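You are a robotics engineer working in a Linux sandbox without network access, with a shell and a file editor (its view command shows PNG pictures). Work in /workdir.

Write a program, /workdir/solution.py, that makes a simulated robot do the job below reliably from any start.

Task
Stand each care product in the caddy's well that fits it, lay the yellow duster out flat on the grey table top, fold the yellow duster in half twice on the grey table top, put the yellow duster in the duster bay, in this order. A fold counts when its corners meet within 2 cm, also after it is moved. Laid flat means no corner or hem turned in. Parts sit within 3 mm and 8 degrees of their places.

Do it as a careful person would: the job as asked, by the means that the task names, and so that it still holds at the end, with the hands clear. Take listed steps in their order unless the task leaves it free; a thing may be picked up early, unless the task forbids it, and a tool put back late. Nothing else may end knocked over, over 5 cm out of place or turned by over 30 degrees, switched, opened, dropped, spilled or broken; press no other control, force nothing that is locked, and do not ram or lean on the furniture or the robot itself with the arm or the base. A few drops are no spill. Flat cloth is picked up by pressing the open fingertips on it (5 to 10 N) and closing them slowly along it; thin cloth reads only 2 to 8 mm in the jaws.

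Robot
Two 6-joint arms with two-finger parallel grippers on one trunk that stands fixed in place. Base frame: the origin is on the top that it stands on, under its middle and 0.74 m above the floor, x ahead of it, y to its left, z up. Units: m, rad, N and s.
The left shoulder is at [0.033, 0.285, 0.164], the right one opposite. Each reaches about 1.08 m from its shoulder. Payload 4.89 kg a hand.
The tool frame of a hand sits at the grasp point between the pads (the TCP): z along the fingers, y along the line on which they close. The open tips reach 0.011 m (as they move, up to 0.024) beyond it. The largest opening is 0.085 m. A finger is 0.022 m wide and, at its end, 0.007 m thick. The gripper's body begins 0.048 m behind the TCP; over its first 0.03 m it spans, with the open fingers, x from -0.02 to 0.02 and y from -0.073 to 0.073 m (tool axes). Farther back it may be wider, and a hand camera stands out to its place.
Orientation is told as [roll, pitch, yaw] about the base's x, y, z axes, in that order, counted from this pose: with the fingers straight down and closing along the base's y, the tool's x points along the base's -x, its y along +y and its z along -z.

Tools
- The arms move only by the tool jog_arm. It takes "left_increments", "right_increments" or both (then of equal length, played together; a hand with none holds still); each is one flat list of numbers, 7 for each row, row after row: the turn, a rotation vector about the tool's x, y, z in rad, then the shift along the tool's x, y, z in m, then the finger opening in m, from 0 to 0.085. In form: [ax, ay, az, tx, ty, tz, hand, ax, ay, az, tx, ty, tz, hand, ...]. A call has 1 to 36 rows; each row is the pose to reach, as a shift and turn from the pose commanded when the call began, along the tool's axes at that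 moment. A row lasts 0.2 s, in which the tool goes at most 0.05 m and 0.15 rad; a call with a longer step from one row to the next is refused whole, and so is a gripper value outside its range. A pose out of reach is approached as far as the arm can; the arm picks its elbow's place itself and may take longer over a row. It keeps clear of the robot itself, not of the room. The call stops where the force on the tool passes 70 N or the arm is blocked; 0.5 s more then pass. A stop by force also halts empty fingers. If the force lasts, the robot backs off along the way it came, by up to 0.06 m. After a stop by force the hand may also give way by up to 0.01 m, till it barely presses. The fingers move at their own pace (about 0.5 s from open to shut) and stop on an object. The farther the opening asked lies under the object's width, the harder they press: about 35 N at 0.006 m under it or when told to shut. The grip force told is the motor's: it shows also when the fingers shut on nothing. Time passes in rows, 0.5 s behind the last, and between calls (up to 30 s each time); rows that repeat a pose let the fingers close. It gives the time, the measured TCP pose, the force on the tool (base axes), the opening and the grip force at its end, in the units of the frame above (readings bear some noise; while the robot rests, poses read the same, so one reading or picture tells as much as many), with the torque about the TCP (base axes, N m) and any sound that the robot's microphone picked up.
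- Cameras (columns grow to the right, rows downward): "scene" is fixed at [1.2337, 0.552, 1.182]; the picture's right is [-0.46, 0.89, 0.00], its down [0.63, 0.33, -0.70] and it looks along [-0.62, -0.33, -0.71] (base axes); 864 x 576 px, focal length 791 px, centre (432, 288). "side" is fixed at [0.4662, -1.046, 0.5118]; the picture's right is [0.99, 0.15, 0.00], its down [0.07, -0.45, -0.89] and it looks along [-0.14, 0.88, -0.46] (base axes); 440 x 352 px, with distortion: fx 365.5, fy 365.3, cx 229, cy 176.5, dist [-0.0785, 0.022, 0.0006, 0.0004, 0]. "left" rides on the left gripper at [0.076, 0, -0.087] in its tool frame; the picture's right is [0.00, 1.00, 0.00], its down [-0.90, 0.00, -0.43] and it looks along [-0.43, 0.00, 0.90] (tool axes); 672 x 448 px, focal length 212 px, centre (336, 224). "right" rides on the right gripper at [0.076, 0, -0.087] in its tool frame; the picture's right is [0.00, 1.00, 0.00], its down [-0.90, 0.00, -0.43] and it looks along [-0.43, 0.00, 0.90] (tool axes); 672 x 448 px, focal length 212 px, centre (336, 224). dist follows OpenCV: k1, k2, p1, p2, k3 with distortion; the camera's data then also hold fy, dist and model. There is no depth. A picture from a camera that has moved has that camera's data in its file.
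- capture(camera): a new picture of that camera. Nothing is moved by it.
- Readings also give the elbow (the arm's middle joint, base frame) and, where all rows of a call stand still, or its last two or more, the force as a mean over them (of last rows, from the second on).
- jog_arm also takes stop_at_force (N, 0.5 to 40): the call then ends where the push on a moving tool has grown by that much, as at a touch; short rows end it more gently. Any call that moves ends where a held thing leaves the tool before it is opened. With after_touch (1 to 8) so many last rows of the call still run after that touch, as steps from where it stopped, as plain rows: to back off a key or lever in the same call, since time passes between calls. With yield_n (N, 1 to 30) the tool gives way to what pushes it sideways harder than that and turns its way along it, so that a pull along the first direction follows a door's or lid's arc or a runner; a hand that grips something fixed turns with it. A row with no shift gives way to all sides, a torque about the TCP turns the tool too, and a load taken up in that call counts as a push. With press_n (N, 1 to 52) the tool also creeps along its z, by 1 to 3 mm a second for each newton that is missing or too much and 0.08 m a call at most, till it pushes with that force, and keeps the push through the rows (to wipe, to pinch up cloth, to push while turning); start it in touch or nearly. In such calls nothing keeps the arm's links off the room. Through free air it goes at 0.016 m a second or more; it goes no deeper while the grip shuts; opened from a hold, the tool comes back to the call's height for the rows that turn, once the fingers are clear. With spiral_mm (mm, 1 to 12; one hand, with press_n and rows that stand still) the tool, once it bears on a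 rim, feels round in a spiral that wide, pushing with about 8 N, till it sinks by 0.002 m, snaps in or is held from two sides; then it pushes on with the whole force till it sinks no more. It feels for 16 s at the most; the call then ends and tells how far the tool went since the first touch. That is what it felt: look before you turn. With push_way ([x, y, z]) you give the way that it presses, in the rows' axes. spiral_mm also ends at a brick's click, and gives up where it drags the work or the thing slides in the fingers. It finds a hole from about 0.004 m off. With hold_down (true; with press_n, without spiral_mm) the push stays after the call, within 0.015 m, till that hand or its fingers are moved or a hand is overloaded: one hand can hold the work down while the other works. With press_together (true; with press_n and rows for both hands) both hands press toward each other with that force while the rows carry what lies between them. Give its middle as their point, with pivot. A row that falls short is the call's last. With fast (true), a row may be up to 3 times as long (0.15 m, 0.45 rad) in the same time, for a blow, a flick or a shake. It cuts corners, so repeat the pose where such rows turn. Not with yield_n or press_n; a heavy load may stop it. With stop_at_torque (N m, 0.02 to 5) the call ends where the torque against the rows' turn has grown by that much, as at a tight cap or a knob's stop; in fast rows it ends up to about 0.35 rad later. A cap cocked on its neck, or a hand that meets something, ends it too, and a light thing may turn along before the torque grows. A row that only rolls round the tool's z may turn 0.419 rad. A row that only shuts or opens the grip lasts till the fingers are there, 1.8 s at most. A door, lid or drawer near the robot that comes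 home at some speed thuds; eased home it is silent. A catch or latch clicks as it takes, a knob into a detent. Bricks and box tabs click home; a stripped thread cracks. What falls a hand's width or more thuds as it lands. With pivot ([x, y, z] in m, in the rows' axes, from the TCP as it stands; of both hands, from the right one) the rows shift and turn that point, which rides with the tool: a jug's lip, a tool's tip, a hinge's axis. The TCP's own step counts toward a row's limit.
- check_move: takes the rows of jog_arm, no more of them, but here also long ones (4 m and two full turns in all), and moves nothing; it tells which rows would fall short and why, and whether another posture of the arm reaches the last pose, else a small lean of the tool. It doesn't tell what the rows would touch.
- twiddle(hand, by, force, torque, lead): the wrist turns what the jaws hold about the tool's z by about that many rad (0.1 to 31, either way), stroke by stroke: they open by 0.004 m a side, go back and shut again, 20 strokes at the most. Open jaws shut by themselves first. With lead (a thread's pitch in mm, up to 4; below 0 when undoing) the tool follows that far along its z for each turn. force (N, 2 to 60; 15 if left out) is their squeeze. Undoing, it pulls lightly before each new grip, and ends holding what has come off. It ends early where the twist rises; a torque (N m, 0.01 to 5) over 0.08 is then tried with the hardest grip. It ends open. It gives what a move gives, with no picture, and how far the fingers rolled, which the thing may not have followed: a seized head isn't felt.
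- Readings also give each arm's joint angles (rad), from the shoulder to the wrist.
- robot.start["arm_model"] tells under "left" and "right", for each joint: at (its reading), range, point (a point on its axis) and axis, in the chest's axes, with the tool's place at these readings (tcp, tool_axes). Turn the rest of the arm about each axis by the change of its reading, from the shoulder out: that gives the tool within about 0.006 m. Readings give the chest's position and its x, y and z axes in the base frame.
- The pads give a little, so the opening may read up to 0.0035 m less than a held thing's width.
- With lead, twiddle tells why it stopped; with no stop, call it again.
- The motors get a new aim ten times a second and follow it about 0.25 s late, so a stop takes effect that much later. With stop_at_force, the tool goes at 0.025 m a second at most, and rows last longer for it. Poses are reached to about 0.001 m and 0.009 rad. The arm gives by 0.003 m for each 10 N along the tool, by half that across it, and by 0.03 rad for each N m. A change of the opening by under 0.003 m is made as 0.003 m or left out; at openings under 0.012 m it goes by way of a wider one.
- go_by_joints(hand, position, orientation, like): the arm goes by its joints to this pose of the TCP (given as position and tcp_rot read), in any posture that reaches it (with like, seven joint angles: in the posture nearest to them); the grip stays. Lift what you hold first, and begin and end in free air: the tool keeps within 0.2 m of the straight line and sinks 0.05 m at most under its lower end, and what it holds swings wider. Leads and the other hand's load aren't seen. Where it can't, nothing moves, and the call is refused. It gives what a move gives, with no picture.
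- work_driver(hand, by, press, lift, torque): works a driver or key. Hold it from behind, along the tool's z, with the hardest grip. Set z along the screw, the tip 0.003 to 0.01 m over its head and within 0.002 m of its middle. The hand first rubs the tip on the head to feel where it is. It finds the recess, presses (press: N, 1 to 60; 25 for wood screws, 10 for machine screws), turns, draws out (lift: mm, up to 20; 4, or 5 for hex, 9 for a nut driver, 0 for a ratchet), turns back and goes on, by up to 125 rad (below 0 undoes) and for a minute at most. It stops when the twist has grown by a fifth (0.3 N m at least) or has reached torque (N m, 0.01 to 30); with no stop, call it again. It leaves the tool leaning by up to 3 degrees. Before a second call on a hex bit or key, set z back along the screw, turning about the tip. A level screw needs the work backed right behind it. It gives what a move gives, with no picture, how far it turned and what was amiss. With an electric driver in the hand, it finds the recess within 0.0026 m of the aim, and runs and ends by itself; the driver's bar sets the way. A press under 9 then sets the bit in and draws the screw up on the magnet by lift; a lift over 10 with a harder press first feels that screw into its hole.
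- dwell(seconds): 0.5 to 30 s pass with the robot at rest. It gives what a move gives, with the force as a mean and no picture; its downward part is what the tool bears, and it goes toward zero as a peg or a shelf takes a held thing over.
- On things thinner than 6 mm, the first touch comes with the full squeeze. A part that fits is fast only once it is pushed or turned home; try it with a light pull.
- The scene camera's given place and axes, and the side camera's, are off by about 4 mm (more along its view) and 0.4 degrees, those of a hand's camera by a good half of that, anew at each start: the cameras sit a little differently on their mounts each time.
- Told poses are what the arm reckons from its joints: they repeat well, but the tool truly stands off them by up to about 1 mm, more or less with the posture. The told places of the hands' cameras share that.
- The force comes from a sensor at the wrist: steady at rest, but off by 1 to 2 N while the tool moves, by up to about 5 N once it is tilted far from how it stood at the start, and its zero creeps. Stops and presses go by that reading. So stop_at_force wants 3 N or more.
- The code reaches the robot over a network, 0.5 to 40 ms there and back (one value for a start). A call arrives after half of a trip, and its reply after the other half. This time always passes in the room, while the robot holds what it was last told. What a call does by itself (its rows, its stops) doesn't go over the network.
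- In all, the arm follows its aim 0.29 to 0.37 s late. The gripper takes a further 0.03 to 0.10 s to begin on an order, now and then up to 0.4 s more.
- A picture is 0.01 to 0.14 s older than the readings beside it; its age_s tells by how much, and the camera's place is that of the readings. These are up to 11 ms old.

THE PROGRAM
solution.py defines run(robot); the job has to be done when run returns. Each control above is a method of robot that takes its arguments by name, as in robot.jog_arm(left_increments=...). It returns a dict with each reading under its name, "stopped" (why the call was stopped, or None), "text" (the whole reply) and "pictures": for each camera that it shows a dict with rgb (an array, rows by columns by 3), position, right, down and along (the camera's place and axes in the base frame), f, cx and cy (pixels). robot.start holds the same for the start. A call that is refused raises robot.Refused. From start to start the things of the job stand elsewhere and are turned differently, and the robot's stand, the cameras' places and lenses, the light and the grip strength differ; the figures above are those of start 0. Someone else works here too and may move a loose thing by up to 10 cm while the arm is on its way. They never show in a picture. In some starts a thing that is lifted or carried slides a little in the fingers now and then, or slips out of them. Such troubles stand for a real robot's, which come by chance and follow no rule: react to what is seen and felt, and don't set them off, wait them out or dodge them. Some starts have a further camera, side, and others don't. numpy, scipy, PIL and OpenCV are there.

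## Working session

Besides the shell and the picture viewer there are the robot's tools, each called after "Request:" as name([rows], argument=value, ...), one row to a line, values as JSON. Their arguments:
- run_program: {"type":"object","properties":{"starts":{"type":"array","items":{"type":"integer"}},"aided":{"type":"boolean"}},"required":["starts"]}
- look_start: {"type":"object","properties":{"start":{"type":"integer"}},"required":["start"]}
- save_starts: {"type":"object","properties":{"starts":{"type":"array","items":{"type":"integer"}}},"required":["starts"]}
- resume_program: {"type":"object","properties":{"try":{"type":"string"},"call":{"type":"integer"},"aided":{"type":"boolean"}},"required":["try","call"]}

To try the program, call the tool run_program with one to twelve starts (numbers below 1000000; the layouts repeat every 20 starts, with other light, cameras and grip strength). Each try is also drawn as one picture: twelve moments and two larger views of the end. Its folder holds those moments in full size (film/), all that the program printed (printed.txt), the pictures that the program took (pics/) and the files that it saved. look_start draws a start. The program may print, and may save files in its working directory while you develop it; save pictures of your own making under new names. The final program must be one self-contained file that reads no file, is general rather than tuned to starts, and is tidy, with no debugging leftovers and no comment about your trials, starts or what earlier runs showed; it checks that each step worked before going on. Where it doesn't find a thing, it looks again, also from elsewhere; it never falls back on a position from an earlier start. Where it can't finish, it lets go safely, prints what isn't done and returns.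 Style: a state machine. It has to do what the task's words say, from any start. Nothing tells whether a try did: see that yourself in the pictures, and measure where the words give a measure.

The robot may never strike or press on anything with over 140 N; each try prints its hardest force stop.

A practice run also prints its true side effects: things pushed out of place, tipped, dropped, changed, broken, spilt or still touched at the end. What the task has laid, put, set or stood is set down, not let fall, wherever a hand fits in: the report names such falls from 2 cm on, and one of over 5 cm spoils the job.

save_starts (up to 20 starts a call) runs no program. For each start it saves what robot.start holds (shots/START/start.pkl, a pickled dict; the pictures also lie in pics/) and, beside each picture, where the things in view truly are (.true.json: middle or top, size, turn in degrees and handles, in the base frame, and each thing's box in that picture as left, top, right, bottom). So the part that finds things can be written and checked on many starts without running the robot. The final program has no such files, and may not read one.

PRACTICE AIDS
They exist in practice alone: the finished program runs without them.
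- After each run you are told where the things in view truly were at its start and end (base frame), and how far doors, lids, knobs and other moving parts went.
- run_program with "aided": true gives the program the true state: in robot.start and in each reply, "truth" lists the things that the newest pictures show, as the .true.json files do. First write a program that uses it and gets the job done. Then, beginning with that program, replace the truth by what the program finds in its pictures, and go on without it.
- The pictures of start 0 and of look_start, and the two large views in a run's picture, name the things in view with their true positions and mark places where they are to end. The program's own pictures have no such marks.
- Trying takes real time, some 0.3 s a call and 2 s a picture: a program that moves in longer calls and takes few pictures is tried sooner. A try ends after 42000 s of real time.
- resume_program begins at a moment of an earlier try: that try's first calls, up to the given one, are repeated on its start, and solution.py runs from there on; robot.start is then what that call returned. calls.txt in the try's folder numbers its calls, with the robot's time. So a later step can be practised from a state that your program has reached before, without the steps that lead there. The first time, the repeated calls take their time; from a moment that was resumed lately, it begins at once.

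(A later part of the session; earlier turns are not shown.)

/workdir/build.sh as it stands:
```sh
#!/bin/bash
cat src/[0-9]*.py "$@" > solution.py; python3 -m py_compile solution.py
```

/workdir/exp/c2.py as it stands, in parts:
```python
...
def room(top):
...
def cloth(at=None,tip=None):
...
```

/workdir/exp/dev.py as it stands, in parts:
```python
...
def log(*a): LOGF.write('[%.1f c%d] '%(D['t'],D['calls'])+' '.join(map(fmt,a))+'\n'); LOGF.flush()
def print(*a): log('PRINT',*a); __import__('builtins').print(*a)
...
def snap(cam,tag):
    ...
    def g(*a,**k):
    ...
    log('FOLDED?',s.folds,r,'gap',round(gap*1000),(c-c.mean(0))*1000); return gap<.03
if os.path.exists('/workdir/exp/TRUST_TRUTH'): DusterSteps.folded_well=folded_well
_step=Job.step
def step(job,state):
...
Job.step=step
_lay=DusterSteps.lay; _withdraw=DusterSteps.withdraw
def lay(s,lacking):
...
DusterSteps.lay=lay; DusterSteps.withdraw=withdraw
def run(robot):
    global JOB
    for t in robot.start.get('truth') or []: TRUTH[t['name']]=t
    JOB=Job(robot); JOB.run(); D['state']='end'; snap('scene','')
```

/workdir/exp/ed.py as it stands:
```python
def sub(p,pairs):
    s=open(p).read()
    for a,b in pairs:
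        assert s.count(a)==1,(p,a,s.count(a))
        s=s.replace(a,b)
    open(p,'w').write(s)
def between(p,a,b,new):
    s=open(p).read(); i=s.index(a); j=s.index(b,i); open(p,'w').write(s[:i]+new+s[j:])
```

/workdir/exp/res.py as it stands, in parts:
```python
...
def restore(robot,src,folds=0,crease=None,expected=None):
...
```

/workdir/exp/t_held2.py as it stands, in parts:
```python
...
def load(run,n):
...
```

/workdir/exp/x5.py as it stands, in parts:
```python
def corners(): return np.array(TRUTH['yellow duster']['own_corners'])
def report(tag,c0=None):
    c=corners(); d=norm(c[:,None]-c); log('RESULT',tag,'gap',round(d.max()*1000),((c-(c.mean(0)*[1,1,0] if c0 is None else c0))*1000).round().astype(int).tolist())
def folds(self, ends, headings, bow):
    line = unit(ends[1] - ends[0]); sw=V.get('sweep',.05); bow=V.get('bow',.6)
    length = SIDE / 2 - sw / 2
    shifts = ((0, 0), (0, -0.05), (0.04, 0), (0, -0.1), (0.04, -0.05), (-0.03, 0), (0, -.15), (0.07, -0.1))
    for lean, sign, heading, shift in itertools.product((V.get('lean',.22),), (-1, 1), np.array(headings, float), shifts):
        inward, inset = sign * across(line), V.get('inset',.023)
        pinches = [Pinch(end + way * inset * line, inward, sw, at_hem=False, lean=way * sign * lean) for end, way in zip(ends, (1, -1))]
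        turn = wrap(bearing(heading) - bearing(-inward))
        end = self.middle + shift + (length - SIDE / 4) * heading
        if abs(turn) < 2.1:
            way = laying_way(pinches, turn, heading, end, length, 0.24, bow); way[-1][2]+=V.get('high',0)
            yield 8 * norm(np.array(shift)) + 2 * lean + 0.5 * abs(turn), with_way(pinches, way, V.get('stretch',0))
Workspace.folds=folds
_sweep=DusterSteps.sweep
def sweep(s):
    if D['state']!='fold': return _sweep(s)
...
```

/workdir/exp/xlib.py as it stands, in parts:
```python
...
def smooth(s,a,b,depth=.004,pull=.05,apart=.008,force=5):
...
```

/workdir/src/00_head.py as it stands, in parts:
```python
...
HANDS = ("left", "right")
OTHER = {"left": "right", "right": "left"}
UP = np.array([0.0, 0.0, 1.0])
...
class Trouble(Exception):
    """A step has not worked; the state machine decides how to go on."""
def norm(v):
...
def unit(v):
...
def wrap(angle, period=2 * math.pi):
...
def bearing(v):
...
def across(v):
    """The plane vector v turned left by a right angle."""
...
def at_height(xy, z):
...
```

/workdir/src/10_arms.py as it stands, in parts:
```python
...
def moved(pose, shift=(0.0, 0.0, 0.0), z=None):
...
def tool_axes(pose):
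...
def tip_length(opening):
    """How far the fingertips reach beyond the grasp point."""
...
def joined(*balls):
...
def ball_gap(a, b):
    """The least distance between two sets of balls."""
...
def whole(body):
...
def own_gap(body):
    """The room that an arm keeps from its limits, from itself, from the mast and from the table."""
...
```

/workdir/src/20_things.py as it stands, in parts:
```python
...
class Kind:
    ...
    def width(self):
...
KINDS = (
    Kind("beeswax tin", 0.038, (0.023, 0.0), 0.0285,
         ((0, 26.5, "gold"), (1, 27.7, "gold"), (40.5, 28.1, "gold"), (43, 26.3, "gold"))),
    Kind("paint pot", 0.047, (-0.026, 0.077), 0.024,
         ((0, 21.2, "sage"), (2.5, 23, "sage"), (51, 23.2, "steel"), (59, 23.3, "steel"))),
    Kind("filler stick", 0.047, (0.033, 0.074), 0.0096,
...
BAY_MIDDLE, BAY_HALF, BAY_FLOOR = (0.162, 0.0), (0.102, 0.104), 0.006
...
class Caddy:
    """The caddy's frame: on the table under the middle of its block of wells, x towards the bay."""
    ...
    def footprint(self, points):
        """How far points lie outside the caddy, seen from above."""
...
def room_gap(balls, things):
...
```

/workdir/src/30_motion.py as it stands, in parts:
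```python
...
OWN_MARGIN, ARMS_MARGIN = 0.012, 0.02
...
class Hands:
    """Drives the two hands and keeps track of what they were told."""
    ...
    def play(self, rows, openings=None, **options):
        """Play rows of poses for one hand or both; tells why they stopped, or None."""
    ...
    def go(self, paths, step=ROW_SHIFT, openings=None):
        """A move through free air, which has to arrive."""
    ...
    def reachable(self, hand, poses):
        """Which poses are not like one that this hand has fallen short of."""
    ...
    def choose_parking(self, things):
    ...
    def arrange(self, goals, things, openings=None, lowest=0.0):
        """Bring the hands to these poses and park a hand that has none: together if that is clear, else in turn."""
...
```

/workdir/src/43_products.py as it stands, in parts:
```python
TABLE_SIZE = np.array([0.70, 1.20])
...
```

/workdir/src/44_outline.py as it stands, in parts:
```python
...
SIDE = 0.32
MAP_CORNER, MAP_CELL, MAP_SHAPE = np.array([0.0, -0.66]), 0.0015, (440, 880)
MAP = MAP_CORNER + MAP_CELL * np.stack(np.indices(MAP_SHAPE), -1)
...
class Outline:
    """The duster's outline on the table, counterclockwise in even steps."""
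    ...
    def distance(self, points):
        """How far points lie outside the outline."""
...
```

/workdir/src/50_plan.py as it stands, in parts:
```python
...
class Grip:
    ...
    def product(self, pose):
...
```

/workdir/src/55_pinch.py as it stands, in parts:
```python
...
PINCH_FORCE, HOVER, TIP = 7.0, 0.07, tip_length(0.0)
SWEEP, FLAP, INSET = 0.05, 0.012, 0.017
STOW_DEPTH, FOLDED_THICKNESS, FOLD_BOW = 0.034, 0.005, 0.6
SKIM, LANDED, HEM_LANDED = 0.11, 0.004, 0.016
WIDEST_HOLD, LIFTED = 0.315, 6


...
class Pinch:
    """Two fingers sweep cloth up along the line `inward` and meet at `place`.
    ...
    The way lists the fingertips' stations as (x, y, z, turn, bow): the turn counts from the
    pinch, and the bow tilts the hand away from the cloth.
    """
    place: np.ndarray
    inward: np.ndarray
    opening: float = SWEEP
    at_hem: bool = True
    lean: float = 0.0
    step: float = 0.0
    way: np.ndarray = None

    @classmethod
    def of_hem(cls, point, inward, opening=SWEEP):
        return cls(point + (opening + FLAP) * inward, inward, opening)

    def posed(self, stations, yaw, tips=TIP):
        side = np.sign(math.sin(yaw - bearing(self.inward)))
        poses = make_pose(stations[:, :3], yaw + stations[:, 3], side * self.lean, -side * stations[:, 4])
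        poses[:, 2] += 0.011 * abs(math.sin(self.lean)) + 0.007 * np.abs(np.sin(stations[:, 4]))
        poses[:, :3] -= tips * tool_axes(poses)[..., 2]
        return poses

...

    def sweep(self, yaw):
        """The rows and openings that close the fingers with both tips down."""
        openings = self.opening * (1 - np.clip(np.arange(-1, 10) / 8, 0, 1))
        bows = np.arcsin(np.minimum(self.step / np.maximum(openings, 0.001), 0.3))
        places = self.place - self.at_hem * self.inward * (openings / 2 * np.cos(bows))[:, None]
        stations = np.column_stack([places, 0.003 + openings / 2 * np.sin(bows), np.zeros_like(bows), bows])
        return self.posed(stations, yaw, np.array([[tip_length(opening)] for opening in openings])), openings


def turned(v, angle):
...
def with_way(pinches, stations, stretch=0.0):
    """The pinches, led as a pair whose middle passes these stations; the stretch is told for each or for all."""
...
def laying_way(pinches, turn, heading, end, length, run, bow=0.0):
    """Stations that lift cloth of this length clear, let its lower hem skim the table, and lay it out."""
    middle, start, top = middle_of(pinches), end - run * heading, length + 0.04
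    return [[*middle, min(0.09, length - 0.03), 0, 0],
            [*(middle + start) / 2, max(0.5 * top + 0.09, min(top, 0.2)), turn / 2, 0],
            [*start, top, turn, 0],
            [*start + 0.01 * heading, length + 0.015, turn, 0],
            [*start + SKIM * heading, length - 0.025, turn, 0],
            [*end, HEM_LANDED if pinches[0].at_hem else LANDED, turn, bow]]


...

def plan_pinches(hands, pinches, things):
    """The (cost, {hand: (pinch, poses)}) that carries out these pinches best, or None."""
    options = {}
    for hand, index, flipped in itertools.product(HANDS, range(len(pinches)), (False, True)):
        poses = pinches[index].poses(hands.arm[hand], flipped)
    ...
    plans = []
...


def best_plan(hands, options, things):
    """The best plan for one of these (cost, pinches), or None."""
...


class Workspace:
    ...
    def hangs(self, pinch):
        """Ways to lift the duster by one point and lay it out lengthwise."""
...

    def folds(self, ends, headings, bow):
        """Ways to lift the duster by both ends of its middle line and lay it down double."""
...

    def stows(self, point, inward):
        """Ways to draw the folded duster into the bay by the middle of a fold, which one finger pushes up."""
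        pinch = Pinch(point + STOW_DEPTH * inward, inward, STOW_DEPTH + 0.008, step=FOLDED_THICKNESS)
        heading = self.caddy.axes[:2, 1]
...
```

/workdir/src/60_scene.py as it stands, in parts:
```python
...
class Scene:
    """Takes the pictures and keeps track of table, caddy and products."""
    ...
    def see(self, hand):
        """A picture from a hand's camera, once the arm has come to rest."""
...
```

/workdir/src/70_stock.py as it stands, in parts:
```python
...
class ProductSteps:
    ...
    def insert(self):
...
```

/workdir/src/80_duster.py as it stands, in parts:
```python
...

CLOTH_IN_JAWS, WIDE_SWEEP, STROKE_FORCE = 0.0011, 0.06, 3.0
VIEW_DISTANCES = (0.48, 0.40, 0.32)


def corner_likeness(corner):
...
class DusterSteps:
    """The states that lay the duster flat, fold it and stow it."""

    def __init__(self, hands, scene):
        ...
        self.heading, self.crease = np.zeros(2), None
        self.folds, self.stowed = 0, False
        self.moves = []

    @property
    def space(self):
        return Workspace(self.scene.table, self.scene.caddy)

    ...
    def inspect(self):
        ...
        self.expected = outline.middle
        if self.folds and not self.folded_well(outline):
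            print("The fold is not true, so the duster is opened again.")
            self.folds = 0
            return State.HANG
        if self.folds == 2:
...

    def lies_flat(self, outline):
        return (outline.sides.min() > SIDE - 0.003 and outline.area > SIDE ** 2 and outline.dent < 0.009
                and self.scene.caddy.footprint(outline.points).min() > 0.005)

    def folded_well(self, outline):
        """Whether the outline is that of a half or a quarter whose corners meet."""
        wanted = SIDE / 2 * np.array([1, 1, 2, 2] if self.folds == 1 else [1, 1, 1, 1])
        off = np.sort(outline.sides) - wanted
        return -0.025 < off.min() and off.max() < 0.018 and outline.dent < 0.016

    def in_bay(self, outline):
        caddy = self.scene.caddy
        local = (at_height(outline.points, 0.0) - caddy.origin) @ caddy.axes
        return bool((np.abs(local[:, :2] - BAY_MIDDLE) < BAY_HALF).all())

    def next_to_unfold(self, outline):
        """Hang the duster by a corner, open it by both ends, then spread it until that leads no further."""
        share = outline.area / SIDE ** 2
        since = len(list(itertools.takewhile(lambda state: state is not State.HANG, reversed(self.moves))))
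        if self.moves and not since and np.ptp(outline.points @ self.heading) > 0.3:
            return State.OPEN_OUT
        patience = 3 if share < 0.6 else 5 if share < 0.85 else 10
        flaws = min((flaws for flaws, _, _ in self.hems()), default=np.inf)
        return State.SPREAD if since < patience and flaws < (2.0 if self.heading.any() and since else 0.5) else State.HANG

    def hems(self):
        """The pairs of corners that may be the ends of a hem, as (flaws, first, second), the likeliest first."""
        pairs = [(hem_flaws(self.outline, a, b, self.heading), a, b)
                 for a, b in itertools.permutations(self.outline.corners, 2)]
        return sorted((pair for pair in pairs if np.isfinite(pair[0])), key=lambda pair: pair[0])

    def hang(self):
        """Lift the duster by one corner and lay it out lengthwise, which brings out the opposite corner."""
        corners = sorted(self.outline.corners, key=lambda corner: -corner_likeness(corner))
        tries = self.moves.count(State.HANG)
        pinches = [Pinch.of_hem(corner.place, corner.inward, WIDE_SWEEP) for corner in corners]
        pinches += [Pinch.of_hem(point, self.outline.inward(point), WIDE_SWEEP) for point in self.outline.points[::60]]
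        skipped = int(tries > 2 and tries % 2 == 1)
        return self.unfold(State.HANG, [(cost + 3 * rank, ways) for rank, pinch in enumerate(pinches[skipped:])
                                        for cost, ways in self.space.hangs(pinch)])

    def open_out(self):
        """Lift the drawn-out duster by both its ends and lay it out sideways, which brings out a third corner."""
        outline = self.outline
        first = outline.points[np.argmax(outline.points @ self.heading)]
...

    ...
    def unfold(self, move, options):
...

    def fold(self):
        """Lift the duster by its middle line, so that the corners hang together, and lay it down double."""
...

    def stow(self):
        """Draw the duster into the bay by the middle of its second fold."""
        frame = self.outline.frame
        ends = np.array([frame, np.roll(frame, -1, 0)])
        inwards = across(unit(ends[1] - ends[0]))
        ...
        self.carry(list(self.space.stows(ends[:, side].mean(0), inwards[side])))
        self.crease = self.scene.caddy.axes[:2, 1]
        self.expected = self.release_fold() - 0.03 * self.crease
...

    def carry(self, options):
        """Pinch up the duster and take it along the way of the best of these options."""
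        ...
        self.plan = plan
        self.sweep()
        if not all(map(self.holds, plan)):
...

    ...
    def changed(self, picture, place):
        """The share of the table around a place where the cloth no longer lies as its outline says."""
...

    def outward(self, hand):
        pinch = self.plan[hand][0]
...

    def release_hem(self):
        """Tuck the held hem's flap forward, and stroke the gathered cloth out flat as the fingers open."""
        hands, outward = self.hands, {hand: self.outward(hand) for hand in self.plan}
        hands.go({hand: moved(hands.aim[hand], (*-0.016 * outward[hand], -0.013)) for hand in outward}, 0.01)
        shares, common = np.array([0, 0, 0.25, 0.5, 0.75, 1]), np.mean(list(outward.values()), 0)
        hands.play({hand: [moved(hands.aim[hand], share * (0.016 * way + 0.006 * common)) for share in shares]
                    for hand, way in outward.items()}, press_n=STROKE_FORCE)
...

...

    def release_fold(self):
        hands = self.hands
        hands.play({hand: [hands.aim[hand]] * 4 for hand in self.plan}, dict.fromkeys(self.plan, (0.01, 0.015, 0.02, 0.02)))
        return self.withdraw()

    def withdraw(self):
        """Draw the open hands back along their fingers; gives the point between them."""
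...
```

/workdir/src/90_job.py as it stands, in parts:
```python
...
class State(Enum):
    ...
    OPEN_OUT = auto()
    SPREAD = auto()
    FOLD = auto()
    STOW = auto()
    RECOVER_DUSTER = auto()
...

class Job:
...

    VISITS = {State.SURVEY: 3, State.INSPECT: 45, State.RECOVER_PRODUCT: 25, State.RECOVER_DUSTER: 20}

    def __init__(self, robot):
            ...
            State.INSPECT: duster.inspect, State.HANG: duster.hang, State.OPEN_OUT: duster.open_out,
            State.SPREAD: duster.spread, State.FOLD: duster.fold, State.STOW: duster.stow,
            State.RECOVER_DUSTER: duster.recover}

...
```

```bash
cd /workdir && python3 - <<'E'
import sys; sys.path.insert(0,'exp')
from ed import *
p='src/55_pinch.py'
sub(p,[('''SWEEP, FLAP, INSET = 0.05, 0.012, 0.017
STOW_DEPTH, FOLDED_THICKNESS, FOLD_BOW = 0.034, 0.005, 0.6
''','''SWEEP, FLAP, INSET = 0.05, 0.012, 0.017
DOUBLE_SWEEP, DOUBLE_FORCE, DOUBLE_INSET = 0.08, 20.0, 0.023
STOW_DEPTH, STOW_FORCE, FOLDED_THICKNESS = 0.034, 7.0, 0.005
SMOOTH_FORCE, CLOTH_MARGIN, LINK_MARGIN = 5.0, 0.026, 0.02
'''),
('''    step: float = 0.0
    way''','''    step: float = 0.0
    force: float = PINCH_FORCE
    way'''),
('''        openings = self.opening * (1 - np.clip(np.arange(-1, 10) / 8, 0, 1))
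''','''        steps = max(8, round(self.opening / 0.008))
        openings = self.opening * (1 - np.clip(np.arange(-1, steps + 2) / steps, 0, 1))
'''),
('''            [*end, HEM_LANDED if pinches[0].at_hem else LANDED, turn, bow]]''','''            [*end, HEM_LANDED if pinches[0].at_hem else LANDED + 0.013 * max(bow - 0.6, 0), turn, bow]]'''),
])
between(p,'def plan_pinches','def best_plan','''def ways_to_pinch(hands, hand, pinch, things):
    """The (cost, gap, arm's balls, pinch, poses) that carry out a pinch with a hand; it leans only where it must."""
    arm, found = hands.arm[hand], []
    for extra, flipped in itertools.product((0.0,) if pinch.lean else (0.0, -0.35, 0.35), (False, True)):
        if extra and any(way[3].lean == pinch.lean for way in found):
            break
        leaning = replace(pinch, lean=pinch.lean + extra)
        poses = leaning.poses(arm, flipped)
        stroked = moved(poses[-1], -0.035 * pinch.at_hem * turned(pinch.inward, pinch.way[-1, 3]))
        body = arm.body(np.linspace(poses, [*poses[1:], stroked], 3, axis=1)[:, 1:], pinch.opening)
        gap = min(own_gap(body).min() - CLOTH_MARGIN, room_gap(joined(body["fingers"], body["palm"]), things).min(),
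                  room_gap(joined(body["wrist"], body["forearm"]), things).min() - LINK_MARGIN)
        if gap > 0 and hands.reachable(hand, poses).all():
            cost = 0.2 * np.abs(poses[:, 3]).mean() + norm(poses[:, :2] - arm.foot[:2]).mean() + 3 * abs(extra)
            found.append((cost, gap, whole(body), leaning, poses))
    return found


def plan_pinches(hands, pinches, things):
    """The (cost, {hand: (pinch, poses)}) that carries out these pinches best, or None."""
    plans = []
    for chosen in itertools.permutations(HANDS, len(pinches)):
        sides = np.diff([pinch.way[-1, 1] for pinch in pinches]) * (1 if chosen[0] == "right" else -1)
        if (sides < -0.1).any():
            continue
        for ways in itertools.product(*(ways_to_pinch(hands, *pair, things) for pair in zip(chosen, pinches))):
            costs, gaps, balls, led, poses = zip(*ways)
            idle = OTHER[chosen[0]]
            other = balls[1] if len(ways) > 1 else whole(hands.body(idle, hands.parked[idle]))
            gap = min(*gaps, ball_gap(balls[0], other).min() - ARMS_MARGIN)
            if gap > 0:
                plans.append((sum(costs) + 100 * max(0.006 - gap, 0), dict(zip(chosen, zip(led, poses)))))
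    return min(plans, key=lambda plan: plan[0], default=None)


''')
between(p,'    def folds(self','    def stows','''    def smoothings(self, points, outward, pull, apart):
        """Ways to press shut fingers on two points of a hem and draw them outward, and each aside by its `apart`."""
        along = unit(points[1] - points[0])
        for share, inward in itertools.product((1.0, 0.6), (-outward, along)):
            ends = points + share * (pull * outward + np.outer(apart * (-1, 1), along))
            if ends[:, 0].max() < self.front - 0.01:
                yield 5 * (1 - share) + abs(inward @ along), [
                    Pinch(point, inward, 0.0, False, force=SMOOTH_FORCE, way=np.array([[*end, 0, 0, 0]]))
                    for point, end in zip(points, ends)]

    def folds(self, ends, heading, bow):
        """Ways to lift the duster by both ends of its middle line and lay it down double.

        Two layers take a firmer and wider pinch, and the hands lean apart to have room.
        """
        line, double = unit(ends[1] - ends[0]), norm(ends[1] - ends[0]) < 0.75 * SIDE
        opening, force, inset, leans = ((DOUBLE_SWEEP, DOUBLE_FORCE, DOUBLE_INSET, (0.3, 0.45)) if double
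                                        else (SWEEP, PINCH_FORCE, INSET, (0.0,)))
        length = SIDE / 2 - opening / 2
        shifts = ((0, 0), (0, -0.05), (0.04, 0), (0, -0.1), (0.04, -0.05), (-0.03, 0), (0, 0.04), (0.07, -0.1))
        for lean, sign, shift in itertools.product(leans, (-1, 1), shifts):
            inward = sign * across(line)
            pinches = [Pinch(end + way * inset * line, inward, opening, False, way * sign * lean, force=force)
                       for end, way in zip(ends, (1, -1))]
            turn = wrap(bearing(heading) - bearing(-inward))
            end = self.middle + shift + (length - SIDE / 4) * heading
            end[1] = min(end[1], self.left - 0.06 + 0.24 * min(heading[1], 0))
            if abs(turn) < 2.1:
                way = laying_way(pinches, turn, heading, end, length, 0.24, bow)
                yield 8 * norm(np.array(shift)) + 6 * lean + 0.5 * abs(turn), with_way(pinches, way, 0.002 * (not double))

''')
sub(p,[('STOW_DEPTH + 0.008, step=FOLDED_THICKNESS)','STOW_DEPTH + 0.008, step=FOLDED_THICKNESS, force=STOW_FORCE)')])

p='src/80_duster.py'
sub(p,[('''CLOTH_IN_JAWS, WIDE_SWEEP, STROKE_FORCE = 0.0011, 0.06, 3.0
VIEW_DISTANCES = (0.48, 0.40, 0.32)
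''','''CLOTH_IN_JAWS, FOUR_LAYERS = 0.0011, 0.003
WIDE_SWEEP, STROKE_FORCE, TOP_LAYER_FORCE = 0.06, 6.0, 5.0
VIEW_DISTANCES = (0.48, 0.40, 0.32)
# For each fold: the ways that it may face and how far the hands bow as they lay it down, each with its cost.
FOLD_WAYS = ((((1, 0), 0.6, 0.0), ((0, 1), 0.6, 1.0), ((-1, 0), 0.6, 1.5), ((1, 0), 0.3, 1.0), ((0, 1), 0.3, 2.0)),
             (((0, 1), 0.9, 0.0), ((1, 0), 0.9, 0.0), ((0, 1), 0.6, 1.5), ((1, 0), 0.6, 2.0)))
'''),
('''        self.folds, self.stowed = 0, False
''','''        self.folds, self.doubted, self.stowed = 0, False, False
'''),
('''        if self.folds and not self.folded_well(outline):
            print("The fold is not true, so the duster is opened again.")
            self.folds = 0
''','''        if self.folds and (self.doubted or not self.folded_well(outline)):
            print("The fold is not true, so the duster is opened again.")
            self.folds, self.doubted, self.moves = 0, False, []
'''),
])
between(p,'    def lies_flat','    def hems(self','''    def lies_flat(self, outline):
        return (self.moves[-1:] == [State.SMOOTH] and outline.sides.min() > SIDE - 0.001 and outline.dent < 0.01
                and outline.area > 1.015 * SIDE ** 2 and self.scene.caddy.footprint(outline.points).min() > 0.005)

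    def folded_well(self, outline):
        """Whether the outline is that of a half or a quarter whose corners meet."""
        wanted = SIDE / 2 * np.array([1, 1, 2, 2] if self.folds == 1 else [1, 1, 1, 1])
        off = np.sort(outline.sides) - wanted
        return -0.025 < off.min() and off.max() < 0.018 and outline.dent < 0.016

    def in_bay(self, outline):
        caddy = self.scene.caddy
        local = (at_height(outline.points, 0.0) - caddy.origin) @ caddy.axes
        return bool((np.abs(local[:, :2] - BAY_MIDDLE) < np.add(BAY_HALF, 0.003)).all())

    def next_to_unfold(self, outline):
        """Hang the duster by a corner, open it by both ends, then spread and smooth it until that leads no further."""
        share = outline.area / SIDE ** 2
        since = list(itertools.takewhile(lambda state: state is not State.HANG, reversed(self.moves)))
        if self.moves and not since and np.ptp(outline.points @ self.heading) > 0.3:
            return State.OPEN_OUT
        if share > 0.86 and self.heading.any() and State.SPREAD in since[:2]:
            return State.SMOOTH
        patience = 0 if share < 0.3 else 2 if share < 0.6 else 4 if share < 0.85 else 8
        flaws = min((flaws for flaws, _, _ in self.hems()), default=np.inf)
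        fit = flaws < (2.0 if self.heading.any() and since else 0.5)
        return State.SPREAD if fit and since.count(State.SPREAD) < patience else State.HANG

''')
between(p,'    def hang(self','    def open_out','''    def hang(self):
        """Lift the duster by one corner and lay it out lengthwise, which brings out the opposite corner."""
        corners = sorted(self.outline.corners, key=lambda corner: -corner_likeness(corner))
        pinches = [Pinch.of_hem(corner.place, corner.inward, WIDE_SWEEP) for corner in corners]
        pinches += [Pinch.of_hem(point, self.outline.inward(point), WIDE_SWEEP) for point in self.outline.points[::60]]
        if self.outline.area < 0.3 * SIDE ** 2:
            pinches = [replace(pinch, force=TOP_LAYER_FORCE) for pinch in pinches]
        tries = self.moves.count(State.HANG)
        skipped = int(tries > 2 and tries % 2 == 1)
        return self.unfold(State.HANG, [(cost + 3 * rank, ways) for rank, pinch in enumerate(pinches[skipped:])
                                        for cost, ways in self.space.hangs(pinch)])

''')
between(p,'    def fold(self','    def stow(self','''    def smooth(self):
        """Press on both ends of a hem and draw it outward: first the hem that was held, then the opposite one."""
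        outline, wanted = self.outline, self.heading * (-1 if self.moves[-1] is State.SMOOTH else 1)
        self.moves.append(State.SMOOTH)
        ends, body = outline.side_towards(wanted)
        inner = ends + 0.01 * np.outer((1, -1), unit(ends[1] - ends[0]))
        lines = inner[:, None] + np.arange(-0.02, 0.1, 0.001)[:, None] * body
        points = np.array([line[np.argmax(outline.distance(line) < -0.003)] + 0.001 * body for line in lines])
        lacking = SIDE + 0.007 - np.ptp(outline.frame @ body) + ((points - ends) @ body).max()
        apart = np.clip(outline.distance(ends) * 1.5, 0.008, 0.03)
        self.approach(list(self.space.smoothings(points, -body, np.clip(1.5 * lacking + 0.02, 0.03, 0.07), apart)))
        self.hands.go({hand: moved(poses[1], 0.003 * UP) for hand, (_, poses) in self.plan.items()})
        shares = np.clip(np.arange(-2, 7) / 6, 0, 1)[:, None]
        self.press({hand: self.hands.aim[hand] + shares * (poses[3] - poses[2])
                    for hand, (_, poses) in self.plan.items()})
        self.expected = self.withdraw() + SIDE / 2 * body
        return State.INSPECT

    def fold(self):
        """Lift the duster by its middle line, so that the corners hang together, and lay it down double."""
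        frame, options = self.outline.frame, []
        middles = (frame + np.roll(frame, -1, 0)) / 2
        for side, (heading, bow, extra) in itertools.product(range(2), FOLD_WAYS[self.folds]):
            if self.outline.sides[side] > 0.75 * SIDE:
                ways = self.space.folds(middles[side::2], np.array(heading, float), bow)
                options += [(cost + extra, pinches) for cost, pinches in ways]
        self.carry(options)
        self.doubted = self.folds == 1 and min(map(self.hands.width, self.plan)) < FOUR_LAYERS
        self.crease = self.outward(next(iter(self.plan)))
        self.expected = self.release_fold() - 0.05 * self.crease
        self.folds += 1
        return State.INSPECT

''')
between(p,'        frame = self.outline.frame\n        ends = np.array([frame','        self.crease = self.scene.caddy','''        ends, inward = self.outline.side_towards(self.crease)
        self.carry(list(self.space.stows(ends.mean(0), inward)))
''')
between(p,'    def carry(self','        self.sweep()','''    def approach(self, options):
        """Bring the hands over the duster for the best of these options, and see that it still lies there."""
        hands, things = self.hands, self.scene.things()
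        plan = best_plan(hands, options, things)
        if not plan:
            raise Trouble("the duster cannot be reached")
        hands.arrange({hand: poses[0] for hand, (_, poses) in plan.items()}, things,
                      {hand: pinch.opening for hand, (pinch, _) in plan.items()})
        hand, (pinch, _) = next(iter(plan.items()))
        if self.changed(self.scene.see(hand), pinch.place) > 0.2:
            raise Trouble("the duster has been moved")
        self.plan = plan

    def carry(self, options):
        """Pinch up the duster and take it along the way of the best of these options."""
        self.approach(options)
        hands, plan = self.hands, self.plan
''')
between(p,'    def sweep(self','    def outward','''    def press(self, rows, openings=None, force=None):
        """Play rows with the fingertips pressing down, if both hands can push that way, else along the fingers."""
        ways = np.array([-UP @ tool_axes(poses[0]) for poses in rows.values()])
        options = {"push_way": ways[0].tolist()} if ways[0, 2] < 0.999 and np.ptp(ways, axis=0).max() < 0.05 else {}
        self.hands.play(rows, openings, press_n=force or next(iter(self.plan.values()))[0].force, **options)

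    def sweep(self):
        """Press the open fingertips on the cloth and close them slowly along it."""
        rows, openings = {}, {}
        for hand, (pinch, poses) in self.plan.items():
            rows[hand], openings[hand] = pinch.sweep(poses[1, 3])
        self.hands.go({hand: rows[hand][0] for hand in rows})
        self.press(rows, openings)

''')
between(p,'        hands.play({hand: [moved(hands.aim[hand], share','    def release_fold','''        self.press({hand: [moved(hands.aim[hand], share * (0.016 * way + 0.006 * common)) for share in shares]
                    for hand, way in outward.items()}, force=STROKE_FORCE)
        rows, openings = {}, {}
        for hand, way in outward.items():
            openings[hand] = np.clip(np.arange(-1, 11) / 8, 0, 1) * (self.plan[hand][0].opening + 0.002)
            rows[hand] = [moved(hands.aim[hand], (*opening / 2 * way, tip_length(opening) - TIP))
                          for opening in openings[hand]]
        self.press(rows, openings, STROKE_FORCE)
        return self.withdraw()

''')
sub(p,[('''        hands.play({hand: [hands.aim[hand]] * 4 for hand in self.plan}, dict.fromkeys(self.plan, (0.01, 0.015, 0.02, 0.02)))
''','''        openings = (0.01, 0.015, 0.02, 0.02)
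        hands.play({hand: [hands.aim[hand]] * len(openings) for hand in self.plan}, dict.fromkeys(self.plan, openings))
''')])
sub('src/44_outline.py',[('''    @property
    def dent(self):''','''    def side_towards(self, way):
        """Both ends of the frame's side that faces this way, and the direction from it into the cloth."""
        ends = np.stack([self.frame, np.roll(self.frame, -1, 0)], 1)
        inwards = across(unit(ends[:, 1] - ends[:, 0]))
        side = np.argmin(inwards @ way)
        return ends[side], inwards[side]

    @property
    def dent(self):''')])
sub('src/90_job.py',[('''    SPREAD = auto()
''','''    SPREAD = auto()
    SMOOTH = auto()
'''),('''State.SPREAD: duster.spread, State.FOLD: duster.fold, State.STOW: duster.stow,
            State.RECOVER_DUSTER''','''State.SPREAD: duster.spread, State.SMOOTH: duster.smooth, State.FOLD: duster.fold,
            State.STOW: duster.stow, State.RECOVER_DUSTER'''),('State.INSPECT: 45','State.INSPECT: 70')])
E
./build.sh && cat > exp/t_ways.py <<'E'
import glob,pickle,json,numpy as np,time,math,sys
exec(compile(''.join(open(f).read() for f in sorted(glob.glob('/workdir/src/[0-9]*.py'))),'src','exec'),globals())
class R: pass
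def rect(m,size): return Outline((np.abs(MAP-m)<np.array(size)/2).all(-1),np.zeros(MAP_SHAPE,bool))
class Got(Exception): pass
def approach(s,options):
    t=time.process_time(); p=best_plan(s.hands,options,s.scene.things()); raise Got(p,time.process_time()-t)
DusterSteps.approach=approach
def show(f):
    try: f()
    except Got as g:
        p,t=g.args
        if not p: return 'NONE(%.0fs)'%t,None
        q=[x for x,_ in p.values()]; w=np.mean([x.way[-1] for x in q],0)
        return '%s[%s|%.2f,%.2f t%.1f b%.1f]%s'%(''.join(h[0] for h in p),','.join('%.2g'%x.lean for x in q),w[0],w[1],w[3],w[4],'(%.0fs)'%t if t>2 else ''),p
for k in map(int,sys.argv[1:]) if sys.argv[1:] else range(20):
    r=R(); r.start=pickle.load(open(f'/workdir/shots/{k}/start.pkl','rb')); H=Hands(r)
    T={t['name']:t for f in glob.glob(f'/workdir/shots/{k}/**/*.true.json',recursive=True) for t in json.load(open(f))['things']}
    top=np.array(T['grey table top']['top'][:2]) if 'grey table top' in T else np.array(T['oak caddy']['centre'][:2])-(.135,.33)
    sc=Scene(H); sc.table=np.array([top-TABLE_SIZE/2,top+TABLE_SIZE/2]); sc.caddy=Caddy(at_height(top+(0.03,0.33),0.),0.); sc.seated=list(KINDS); H.choose_parking(sc.things())
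    d=DusterSteps(H,sc); m=d.space.middle; out=[]; x,y=np.eye(2)
    for h in (x,-x):
        d.outline=rect(m,(.326,.326)); d.heading=h; d.moves=[]; out.append('S'+show(d.spread)[0])
        d.moves=[State.SPREAD]; out.append('M'+show(d.smooth)[0])
    t,p=show(d.fold); out.append('F1'+t)
    if p:
        d.plan=p; c=d.outward('left'); mid=np.mean([q.way[-1,:2] for q,_ in p.values()],0)-.055*c
        d.outline=rect(mid,.33-.165*np.abs(c.round())); d.folds=1; t,p=show(d.fold); out.append('F2'+t)
    if p:
        d.plan=p; d.crease=c=d.outward('left'); mid=np.mean([q.way[-1,:2] for q,_ in p.values()],0)-.04*c
        d.outline=rect(mid,(.165,.165)); d.folds=2; out.append('ST'+show(d.stow)[0])
    print(k,m.round(2),' '.join(out),flush=True)
E
python3 exp/t_ways.py
```

```text
0 [0.38 0.  ] Slr[0,0|0.28,0.00 t0.0 b0.0] Mrl[0,0|0.56,0.00 t0.0 b0.0] Srl[0,0|0.47,0.00 t0.0 b0.0] Mlr[0,0|0.19,0.00 t0.0 b0.0] F1rl[0,0|0.43,0.00 t0.0 b0.6] F2rl[-0.45,0.45|0.38,0.04 t0.0 b0.9] STNONE(0s)
1 [ 0.38 -0.05] Slr[0,0|0.28,-0.05 t0.0 b0.0] Mrl[0,0|0.56,-0.05 t0.0 b0.0] Srl[0,0|0.47,-0.05 t0.0 b0.0] Mlr[0,0.35|0.19,-0.05 t0.0 b0.0] F1rl[0,0|0.43,-0.05 t0.0 b0.6] F2rl[0.3,-0.3|0.41,-0.05 t1.6 b0.9] STNONE(0s)
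2 [0.38 0.  ] Slr[0,0|0.28,0.00 t0.0 b0.0] Mrl[0,0|0.56,0.00 t0.0 b0.0] Srl[0,0|0.47,0.00 t0.0 b0.0] Mlr[0,0|0.19,0.00 t0.0 b0.0] F1rl[0,0|0.43,0.00 t0.0 b0.6] F2rl[-0.45,0.45|0.38,-0.01 t0.0 b0.9] STNONE(0s)
3 [0.38 0.  ] Slr[0,0|0.28,0.00 t0.0 b0.0] Mrl[0,0|0.56,0.00 t0.0 b0.0] Srl[0,0|0.47,0.00 t0.0 b0.0] Mlr[0,0|0.19,0.00 t0.0 b0.0] F1rl[0,0|0.43,0.00 t0.0 b0.6] F2rl[-0.45,0.45|0.38,-0.01 t0.0 b0.9] STNONE(0s)
4 [0.38 0.  ] Slr[0,0|0.28,0.00 t0.0 b0.0] Mrl[0,0|0.56,0.00 t0.0 b0.0] Srl[0,0|0.47,0.00 t0.0 b0.0] Mlr[0,0|0.19,0.00 t0.0 b0.0] F1rl[0,0|0.43,0.00 t0.0 b0.6] F2rl[-0.45,0.45|0.38,0.04 t0.0 b0.9] STNONE(0s)
5 [ 0.38 -0.05] Slr[0,0|0.28,-0.05 t0.0 b0.0] Mrl[0,0|0.56,-0.05 t0.0 b0.0] Srl[0,0|0.47,-0.05 t0.0 b0.0] Mlr[0,0.35|0.19,-0.05 t0.0 b0.0] F1rl[0,0|0.43,-0.05 t0.0 b0.6] F2rl[0.3,-0.3|0.41,-0.05 t1.6 b0.9] STNONE(0s)
6 [ 0.38 -0.1 ] Slr[0,0|0.28,-0.10 t0.0 b0.0] Mrl[0,0|0.56,-0.10 t0.0 b0.0] Srl[0,0|0.47,-0.10 t0.0 b0.0] Mlr[0,0.35|0.19,-0.10 t0.0 b0.0] F1rl[0,0|0.43,-0.10 t0.0 b0.6] F2rl[0.3,-0.3|0.41,-0.10 t1.6 b0.9] STNONE(0s)
7 [0.38 0.  ] Slr[0,0|0.28,0.00 t0.0 b0.0] Mrl[0,0|0.56,0.00 t0.0 b0.0] Srl[0,0|0.47,0.00 t0.0 b0.0] Mlr[0,0|0.19,0.00 t0.0 b0.0] F1rl[0,0|0.43,0.00 t0.0 b0.6] F2rl[-0.45,0.45|0.38,-0.01 t0.0 b0.9] STNONE(0s)
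8 [0.38 0.  ] Slr[0,0|0.28,0.00 t0.0 b0.0] Mrl[0,0|0.56,0.00 t0.0 b0.0] Srl[0,0|0.47,0.00 t0.0 b0.0] Mlr[0,0|0.19,0.00 t0.0 b0.0] F1rl[0,0|0.43,0.00 t0.0 b0.6] F2rl[-0.45,0.45|0.38,-0.01 t0.0 b0.9] STNONE(0s)
9 [0.38 0.  ] Slr[0,0|0.28,0.00 t0.0 b0.0] Mrl[0,0|0.56,0.00 t0.0 b0.0] Srl[0,0|0.47,0.00 t0.0 b0.0] Mlr[0,0|0.19,0.00 t0.0 b0.0] F1rl[0,0|0.43,0.00 t0.0 b0.6] F2rl[-0.45,0.45|0.38,0.04 t0.0 b0.9] STNONE(0s)
10 [0.38 0.  ] Slr[0,0|0.28,0.00 t0.0 b0.0] Mrl[0,0|0.56,0.00 t0.0 b0.0] Srl[0,0|0.47,0.00 t0.0 b0.0] Mlr[0,0|0.19,0.00 t0.0 b0.0] F1rl[0,0|0.43,0.00 t0.0 b0.6] F2rl[-0.45,0.45|0.38,0.04 t0.0 b0.9] STNONE(0s)
11 [ 0.33 -0.05] Slr[0,0|0.23,-0.05 t0.0 b0.0] Mrl[0,0|0.51,-0.05 t0.0 b0.0] Srl[0,0|0.42,-0.05 t0.0 b0.0] Mlr[0,0.35|0.14,-0.05 t0.0 b0.0] F1rl[0,0|0.38,-0.05 t0.0 b0.6] F2rl[-0.3,0.3|0.33,-0.06 t0.0 b0.9] STNONE(0s)
12 [0.38 0.  ] Slr[0,0|0.28,0.00 t0.0 b0.0] Mrl[0,0|0.56,0.00 t0.0 b0.0] Srl[0,0|0.47,0.00 t0.0 b0.0] Mlr[0,0|0.19,0.00 t0.0 b0.0] F1rl[0,0|0.43,0.00 t0.0 b0.6] F2rl[-0.45,0.45|0.38,0.04 t0.0 b0.9] STNONE(0s)
13 [0.38 0.  ] Slr[0,0|0.28,0.00 t0.0 b0.0] Mrl[0,0|0.56,0.00 t0.0 b0.0] Srl[0,0|0.47,0.00 t0.0 b0.0] Mlr[0,0|0.19,0.00 t0.0 b0.0] F1rl[0,0|0.43,0.00 t0.0 b0.6] F2rl[-0.45,0.45|0.38,-0.01 t0.0 b0.9] STNONE(0s)
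14 [0.38 0.  ] Slr[0,0|0.28,0.00 t0.0 b0.0] Mrl[0,0|0.56,0.00 t0.0 b0.0] Srl[0,0|0.47,0.00 t0.0 b0.0] Mlr[0,0|0.19,0.00 t0.0 b0.0] F1rl[0,0|0.43,0.00 t0.0 b0.6] F2rl[-0.45,0.45|0.38,0.04 t0.0 b0.9] STNONE(0s)
15 [0.38 0.  ] Slr[0,0|0.28,0.00 t0.0 b0.0] Mrl[0,0|0.56,0.00 t0.0 b0.0] Srl[0,0|0.47,0.00 t0.0 b0.0] Mlr[0,0|0.19,0.00 t0.0 b0.0] F1rl[0,0|0.43,0.00 t0.0 b0.6] F2rl[-0.45,0.45|0.38,-0.01 t0.0 b0.9] STNONE(0s)
16 [0.38 0.  ] Slr[0,0|0.28,0.00 t0.0 b0.0] Mrl[0,0|0.56,0.00 t0.0 b0.0] Srl[0,0|0.47,0.00 t0.0 b0.0] Mlr[0,0|0.19,0.00 t0.0 b0.0] F1rl[0,0|0.43,0.00 t0.0 b0.6] F2rl[-0.45,0.45|0.38,0.04 t0.0 b0.9] STNONE(0s)
17 [0.38 0.  ] Slr[0,0|0.28,0.00 t0.0 b0.0] Mrl[0,0|0.56,0.00 t0.0 b0.0] Srl[0,0|0.47,0.00 t0.0 b0.0] Mlr[0,0|0.19,0.00 t0.0 b0.0] F1rl[0,0|0.43,0.00 t0.0 b0.6] F2rl[-0.45,0.45|0.38,-0.01 t0.0 b0.9] STNONE(0s)
18 [0.38 0.  ] Slr[0,0|0.28,0.00 t0.0 b0.0] Mrl[0,0|0.56,0.00 t0.0 b0.0] Srl[0,0|0.47,0.00 t0.0 b0.0] Mlr[0,0|0.19,0.00 t0.0 b0.0] F1rl[0,0|0.43,0.00 t0.0 b0.6] F2rl[-0.45,0.45|0.38,0.04 t0.0 b0.9] STNONE(0s)
19 [0.38 0.  ] Slr[0,0|0.28,0.00 t0.0 b0.0] Mrl[0,0|0.56,0.00 t0.0 b0.0] Srl[0,0|0.47,0.00 t0.0 b0.0] Mlr[0,0|0.19,0.00 t0.0 b0.0] F1rl[0,0|0.43,0.00 t0.0 b0.6] F2rl[-0.45,0.45|0.38,-0.01 t0.0 b0.9] STNONE(0s)
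```

```bash
cd /workdir && python3 - <<'E'
import sys; sys.path.insert(0,'exp')
from ed import *
p='src/55_pinch.py'
sub(p,[('''        stroked = moved(poses[-1], -0.035 * pinch.at_hem * turned(pinch.inward, pinch.way[-1, 3]))
''','''        stroked = moved(poses[-1], 0.035 * (pinch.at_hem and not pinch.step) * pinch.outward)
'''),
('''    def posed(self''','''    @property
    def outward(self):
        """The direction away from the cloth at the end of the way."""
        return -turned(self.inward, self.way[-1, 3])

    def posed(self'''),
('+ 6 * lean + 0.5','+ 15 * lean + 0.5')])
p='src/80_duster.py'
between(p,'    def outward(self','    def release_hem','')
sub(p,[('self.crease = self.outward(next(iter(self.plan)))','self.crease = next(iter(self.plan.values()))[0].outward'),
('{hand: self.outward(hand) for hand in self.plan}','{hand: pinch.outward for hand, (pinch, _) in self.plan.items()}')])
E
sed -i "s/d.outward('left')/p['left'][0].outward/g" exp/t_ways.py; python3 exp/t_ways.py 0 1 2 6 11 | cut -d' ' -f1-3,15-
cat > exp/x6.py <<'E'
def variant():
    q=open('/workdir/exp/queue.txt').read().split('\n'); open('/workdir/exp/queue.txt','w').write('\n'.join(q[1:])); log('VARIANT',q[0]); return eval('dict(%s)'%q[0])
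def run(robot):
    V=variant(); globals().update(V)
    restore(robot,'016_start4',1,(1,0),np.array([.365,0.])); s=JOB.duster
    st=JOB.step(State.INSPECT); st=JOB.step(st); st=JOB.step(st); st=JOB.step(State.STOW); JOB.step(st)
E
python3 - <<'E'
import sys; sys.path.insert(0,'/workdir/exp')
from ed import *
between('/workdir/exp/dev.py','_lay=DusterSteps.lay','def run(robot)','''def corners(): return np.array(TRUTH['yellow duster']['own_corners'])
def report(s,tag,c0=None):
    c=corners(); d=np.sort(norm(c[:,None]-c)[np.triu_indices(4,1)])
    log('RESULT',D['state'],s.folds,tag,'w',[round(s.hands.width(h)*1000,1) for h in s.plan or ()],'gap',round(1000*(d[1] if s.folds==0 else d[-1])),((c-(c.mean(0)*[1,1,0] if c0 is None else c0))*1000).round().astype(int).tolist())
_lay=DusterSteps.lay; _sweep=DusterSteps.sweep
def sweep(s):
    c0=corners(); _sweep(s)
    if D['state'] in ('fold','stow') and s.folds:
        for h in s.plan: snap(h,'pinched')
        report(s,'pinched',c0)
def lay(s,lacking):
    if D['state'] in ('fold','stow'): snap('scene','hanging'); report(s,'hanging')
    _lay(s,lacking)
    if D['state'] in ('fold','stow'):
        for h in s.plan: snap(h,'laid')
        report(s,'laid')
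DusterSteps.lay=lay; DusterSteps.sweep=sweep
''')
E
./build.sh exp/dev.py exp/res.py exp/x6.py; printf 'FOLD_WAYS=(0,(((0,1),.6,0),))\nFOLD_WAYS=(0,(((1,0),.9,0),))\n' > exp/queue.txt
```

```text
0 [0.38 0. Mlr[0,0|0.19,0.00 t0.0 b0.0] F1rl[0,0|0.43,0.00 t0.0 b0.6] F2lr[-0.3,0.3|0.41,-0.00 t-1.6 b0.9] STl[0|0.44,0.44 t1.6 b0.3]
1 [ 0.38 t0.0 b0.0] F1rl[0,0|0.43,-0.05 t0.0 b0.6] F2rl[0.3,-0.3|0.41,-0.05 t1.6 b0.9] STl[0|0.44,0.34 t1.6 b0.3]
2 [0.38 0. Mlr[0,0|0.19,0.00 t0.0 b0.0] F1rl[0,0|0.43,0.00 t0.0 b0.6] F2lr[-0.3,0.3|0.41,-0.00 t-1.6 b0.9] STl[0|0.44,0.39 t1.6 b0.3]
6 [ 0.38 Mlr[0,0.35|0.19,-0.10 t0.0 b0.0] F1rl[0,0|0.43,-0.10 t0.0 b0.6] F2rl[0.3,-0.3|0.41,-0.10 t1.6 b0.9] STr[0|0.44,0.29 t1.6 b0.3]
11 [ 0.33 t0.0 b0.0] F1rl[0,0|0.38,-0.05 t0.0 b0.6] F2rl[-0.3,0.3|0.33,-0.06 t0.0 b0.9] STl[0|0.39,0.34 t0.0 b0.3]
```

Request:
resume_program(try="018_start4", call=251, aided=true)

```text
start 4: the program ran to its end; ended at 506 s after 30 calls; force stops 0; side effects: none; picture: runs/030_start4/film.png
truly, at the start (base frame, m): oak oil bottle middle [0.12, -0.176, 0.053], turned -69.0 degrees; touch-up paint pot middle [0.313, -0.306, 0.03], turned 118.0 degrees; wax brush middle [0.2, -0.114, 0.053], turned 82.0 degrees; scratch pen middle [0.252, -0.201, 0.038], turned 115.0 degrees; beeswax tin middle [0.453, -0.138, 0.022], turned -169.0 degrees; glue bottle middle [0.37, -0.071, 0.044], turned 171.0 degrees; wax filler stick middle [0.487, -0.249, 0.03], turned 126.0 degrees; yellow duster middle [0.343, 0.08, 0.019], its own corners [[0.348, -0.016, 0.001], [0.301, 0.112, 0.004], [0.386, 0.199, 0.001], [0.392, 0.011, 0.001]], 28% lying open; grey table top top [0.25, 0.1, 0.0], turned 90.0 degrees; duster bay top [0.442, 0.43,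 0.006], turned 90.0 degrees; oak caddy middle [0.385, 0.43, 0.017], turned 90.0 degrees
truly, at the end (base frame, m): oak oil bottle middle [0.251, 0.35, 0.059], turned -68.0 degrees; touch-up paint pot middle [0.254, 0.507, 0.036], turned 88.0 degrees; wax brush middle [0.243, 0.404, 0.059], turned 172.0 degrees; scratch pen middle [0.243, 0.449, 0.044], turned 85.0 degrees; beeswax tin middle [0.301, 0.43, 0.028], turned -168.0 degrees; glue bottle middle [0.311, 0.356, 0.05], turned 169.0 degrees; wax filler stick middle [0.312, 0.504, 0.036], turned 90.0 degrees; yellow duster middle [0.437, 0.42, 0.011], its own corners [[0.357, 0.336, 0.01], [0.368, 0.339, 0.011], [0.367, 0.349, 0.016], [0.356, 0.345, 0.007]], 26% lying open; grey table top top [0.25, 0.1, 0.0], turned 90.0 degrees; duster bay top [0.442, 0.43, 0.006], turned 90.0 degrees; oak caddy middle [0.385, 0.43, 0.017], turned 90.0 degrees
```

Request:
resume_program(try="018_start4", call=251, aided=true)

```text
start 4: the program ran to its end; ended at 498 s after 30 calls; force stops 0; side effects: none; picture: runs/031_start4/film.png
truly, at the start (base frame, m): oak oil bottle middle [0.12, -0.176, 0.053], turned -69.0 degrees; touch-up paint pot middle [0.313, -0.306, 0.03], turned 118.0 degrees; wax brush middle [0.2, -0.114, 0.053], turned 82.0 degrees; scratch pen middle [0.252, -0.201, 0.038], turned 115.0 degrees; beeswax tin middle [0.453, -0.138, 0.022], turned -169.0 degrees; glue bottle middle [0.37, -0.071, 0.044], turned 171.0 degrees; wax filler stick middle [0.487, -0.249, 0.03], turned 126.0 degrees; yellow duster middle [0.343, 0.08, 0.019], its own corners [[0.348, -0.016, 0.001], [0.301, 0.112, 0.004], [0.386, 0.199, 0.001], [0.392, 0.011, 0.001]], 28% lying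 open; grey table top top [0.25, 0.1, 0.0], turned 90.0 degrees; duster bay top [0.442, 0.43, 0.006], turned 90.0 degrees; oak caddy middle [0.385, 0.43, 0.017], turned 90.0 degrees
truly, at the end (base frame, m): oak oil bottle middle [0.251, 0.35, 0.059], turned -68.0 degrees; touch-up paint pot middle [0.254, 0.507, 0.036], turned 88.0 degrees; wax brush middle [0.243, 0.404, 0.059], turned 172.0 degrees; scratch pen middle [0.243, 0.449, 0.044], turned 85.0 degrees; beeswax tin middle [0.301, 0.43, 0.028], turned -168.0 degrees; glue bottle middle [0.311, 0.356, 0.05], turned 169.0 degrees; wax filler stick middle [0.312, 0.504, 0.036], turned 90.0 degrees; yellow duster middle [0.438, 0.427, 0.011], its own corners [[0.51, 0.341, 0.012], [0.509, 0.343, 0.011], [0.513, 0.343, 0.007], [0.513, 0.363, 0.015]], 26% lying open; grey table top top [0.25, 0.1, 0.0], turned 90.0 degrees; duster bay top [0.442, 0.43, 0.006], turned 90.0 degrees; oak caddy middle [0.385, 0.43, 0.017], turned 90.0 degrees
```

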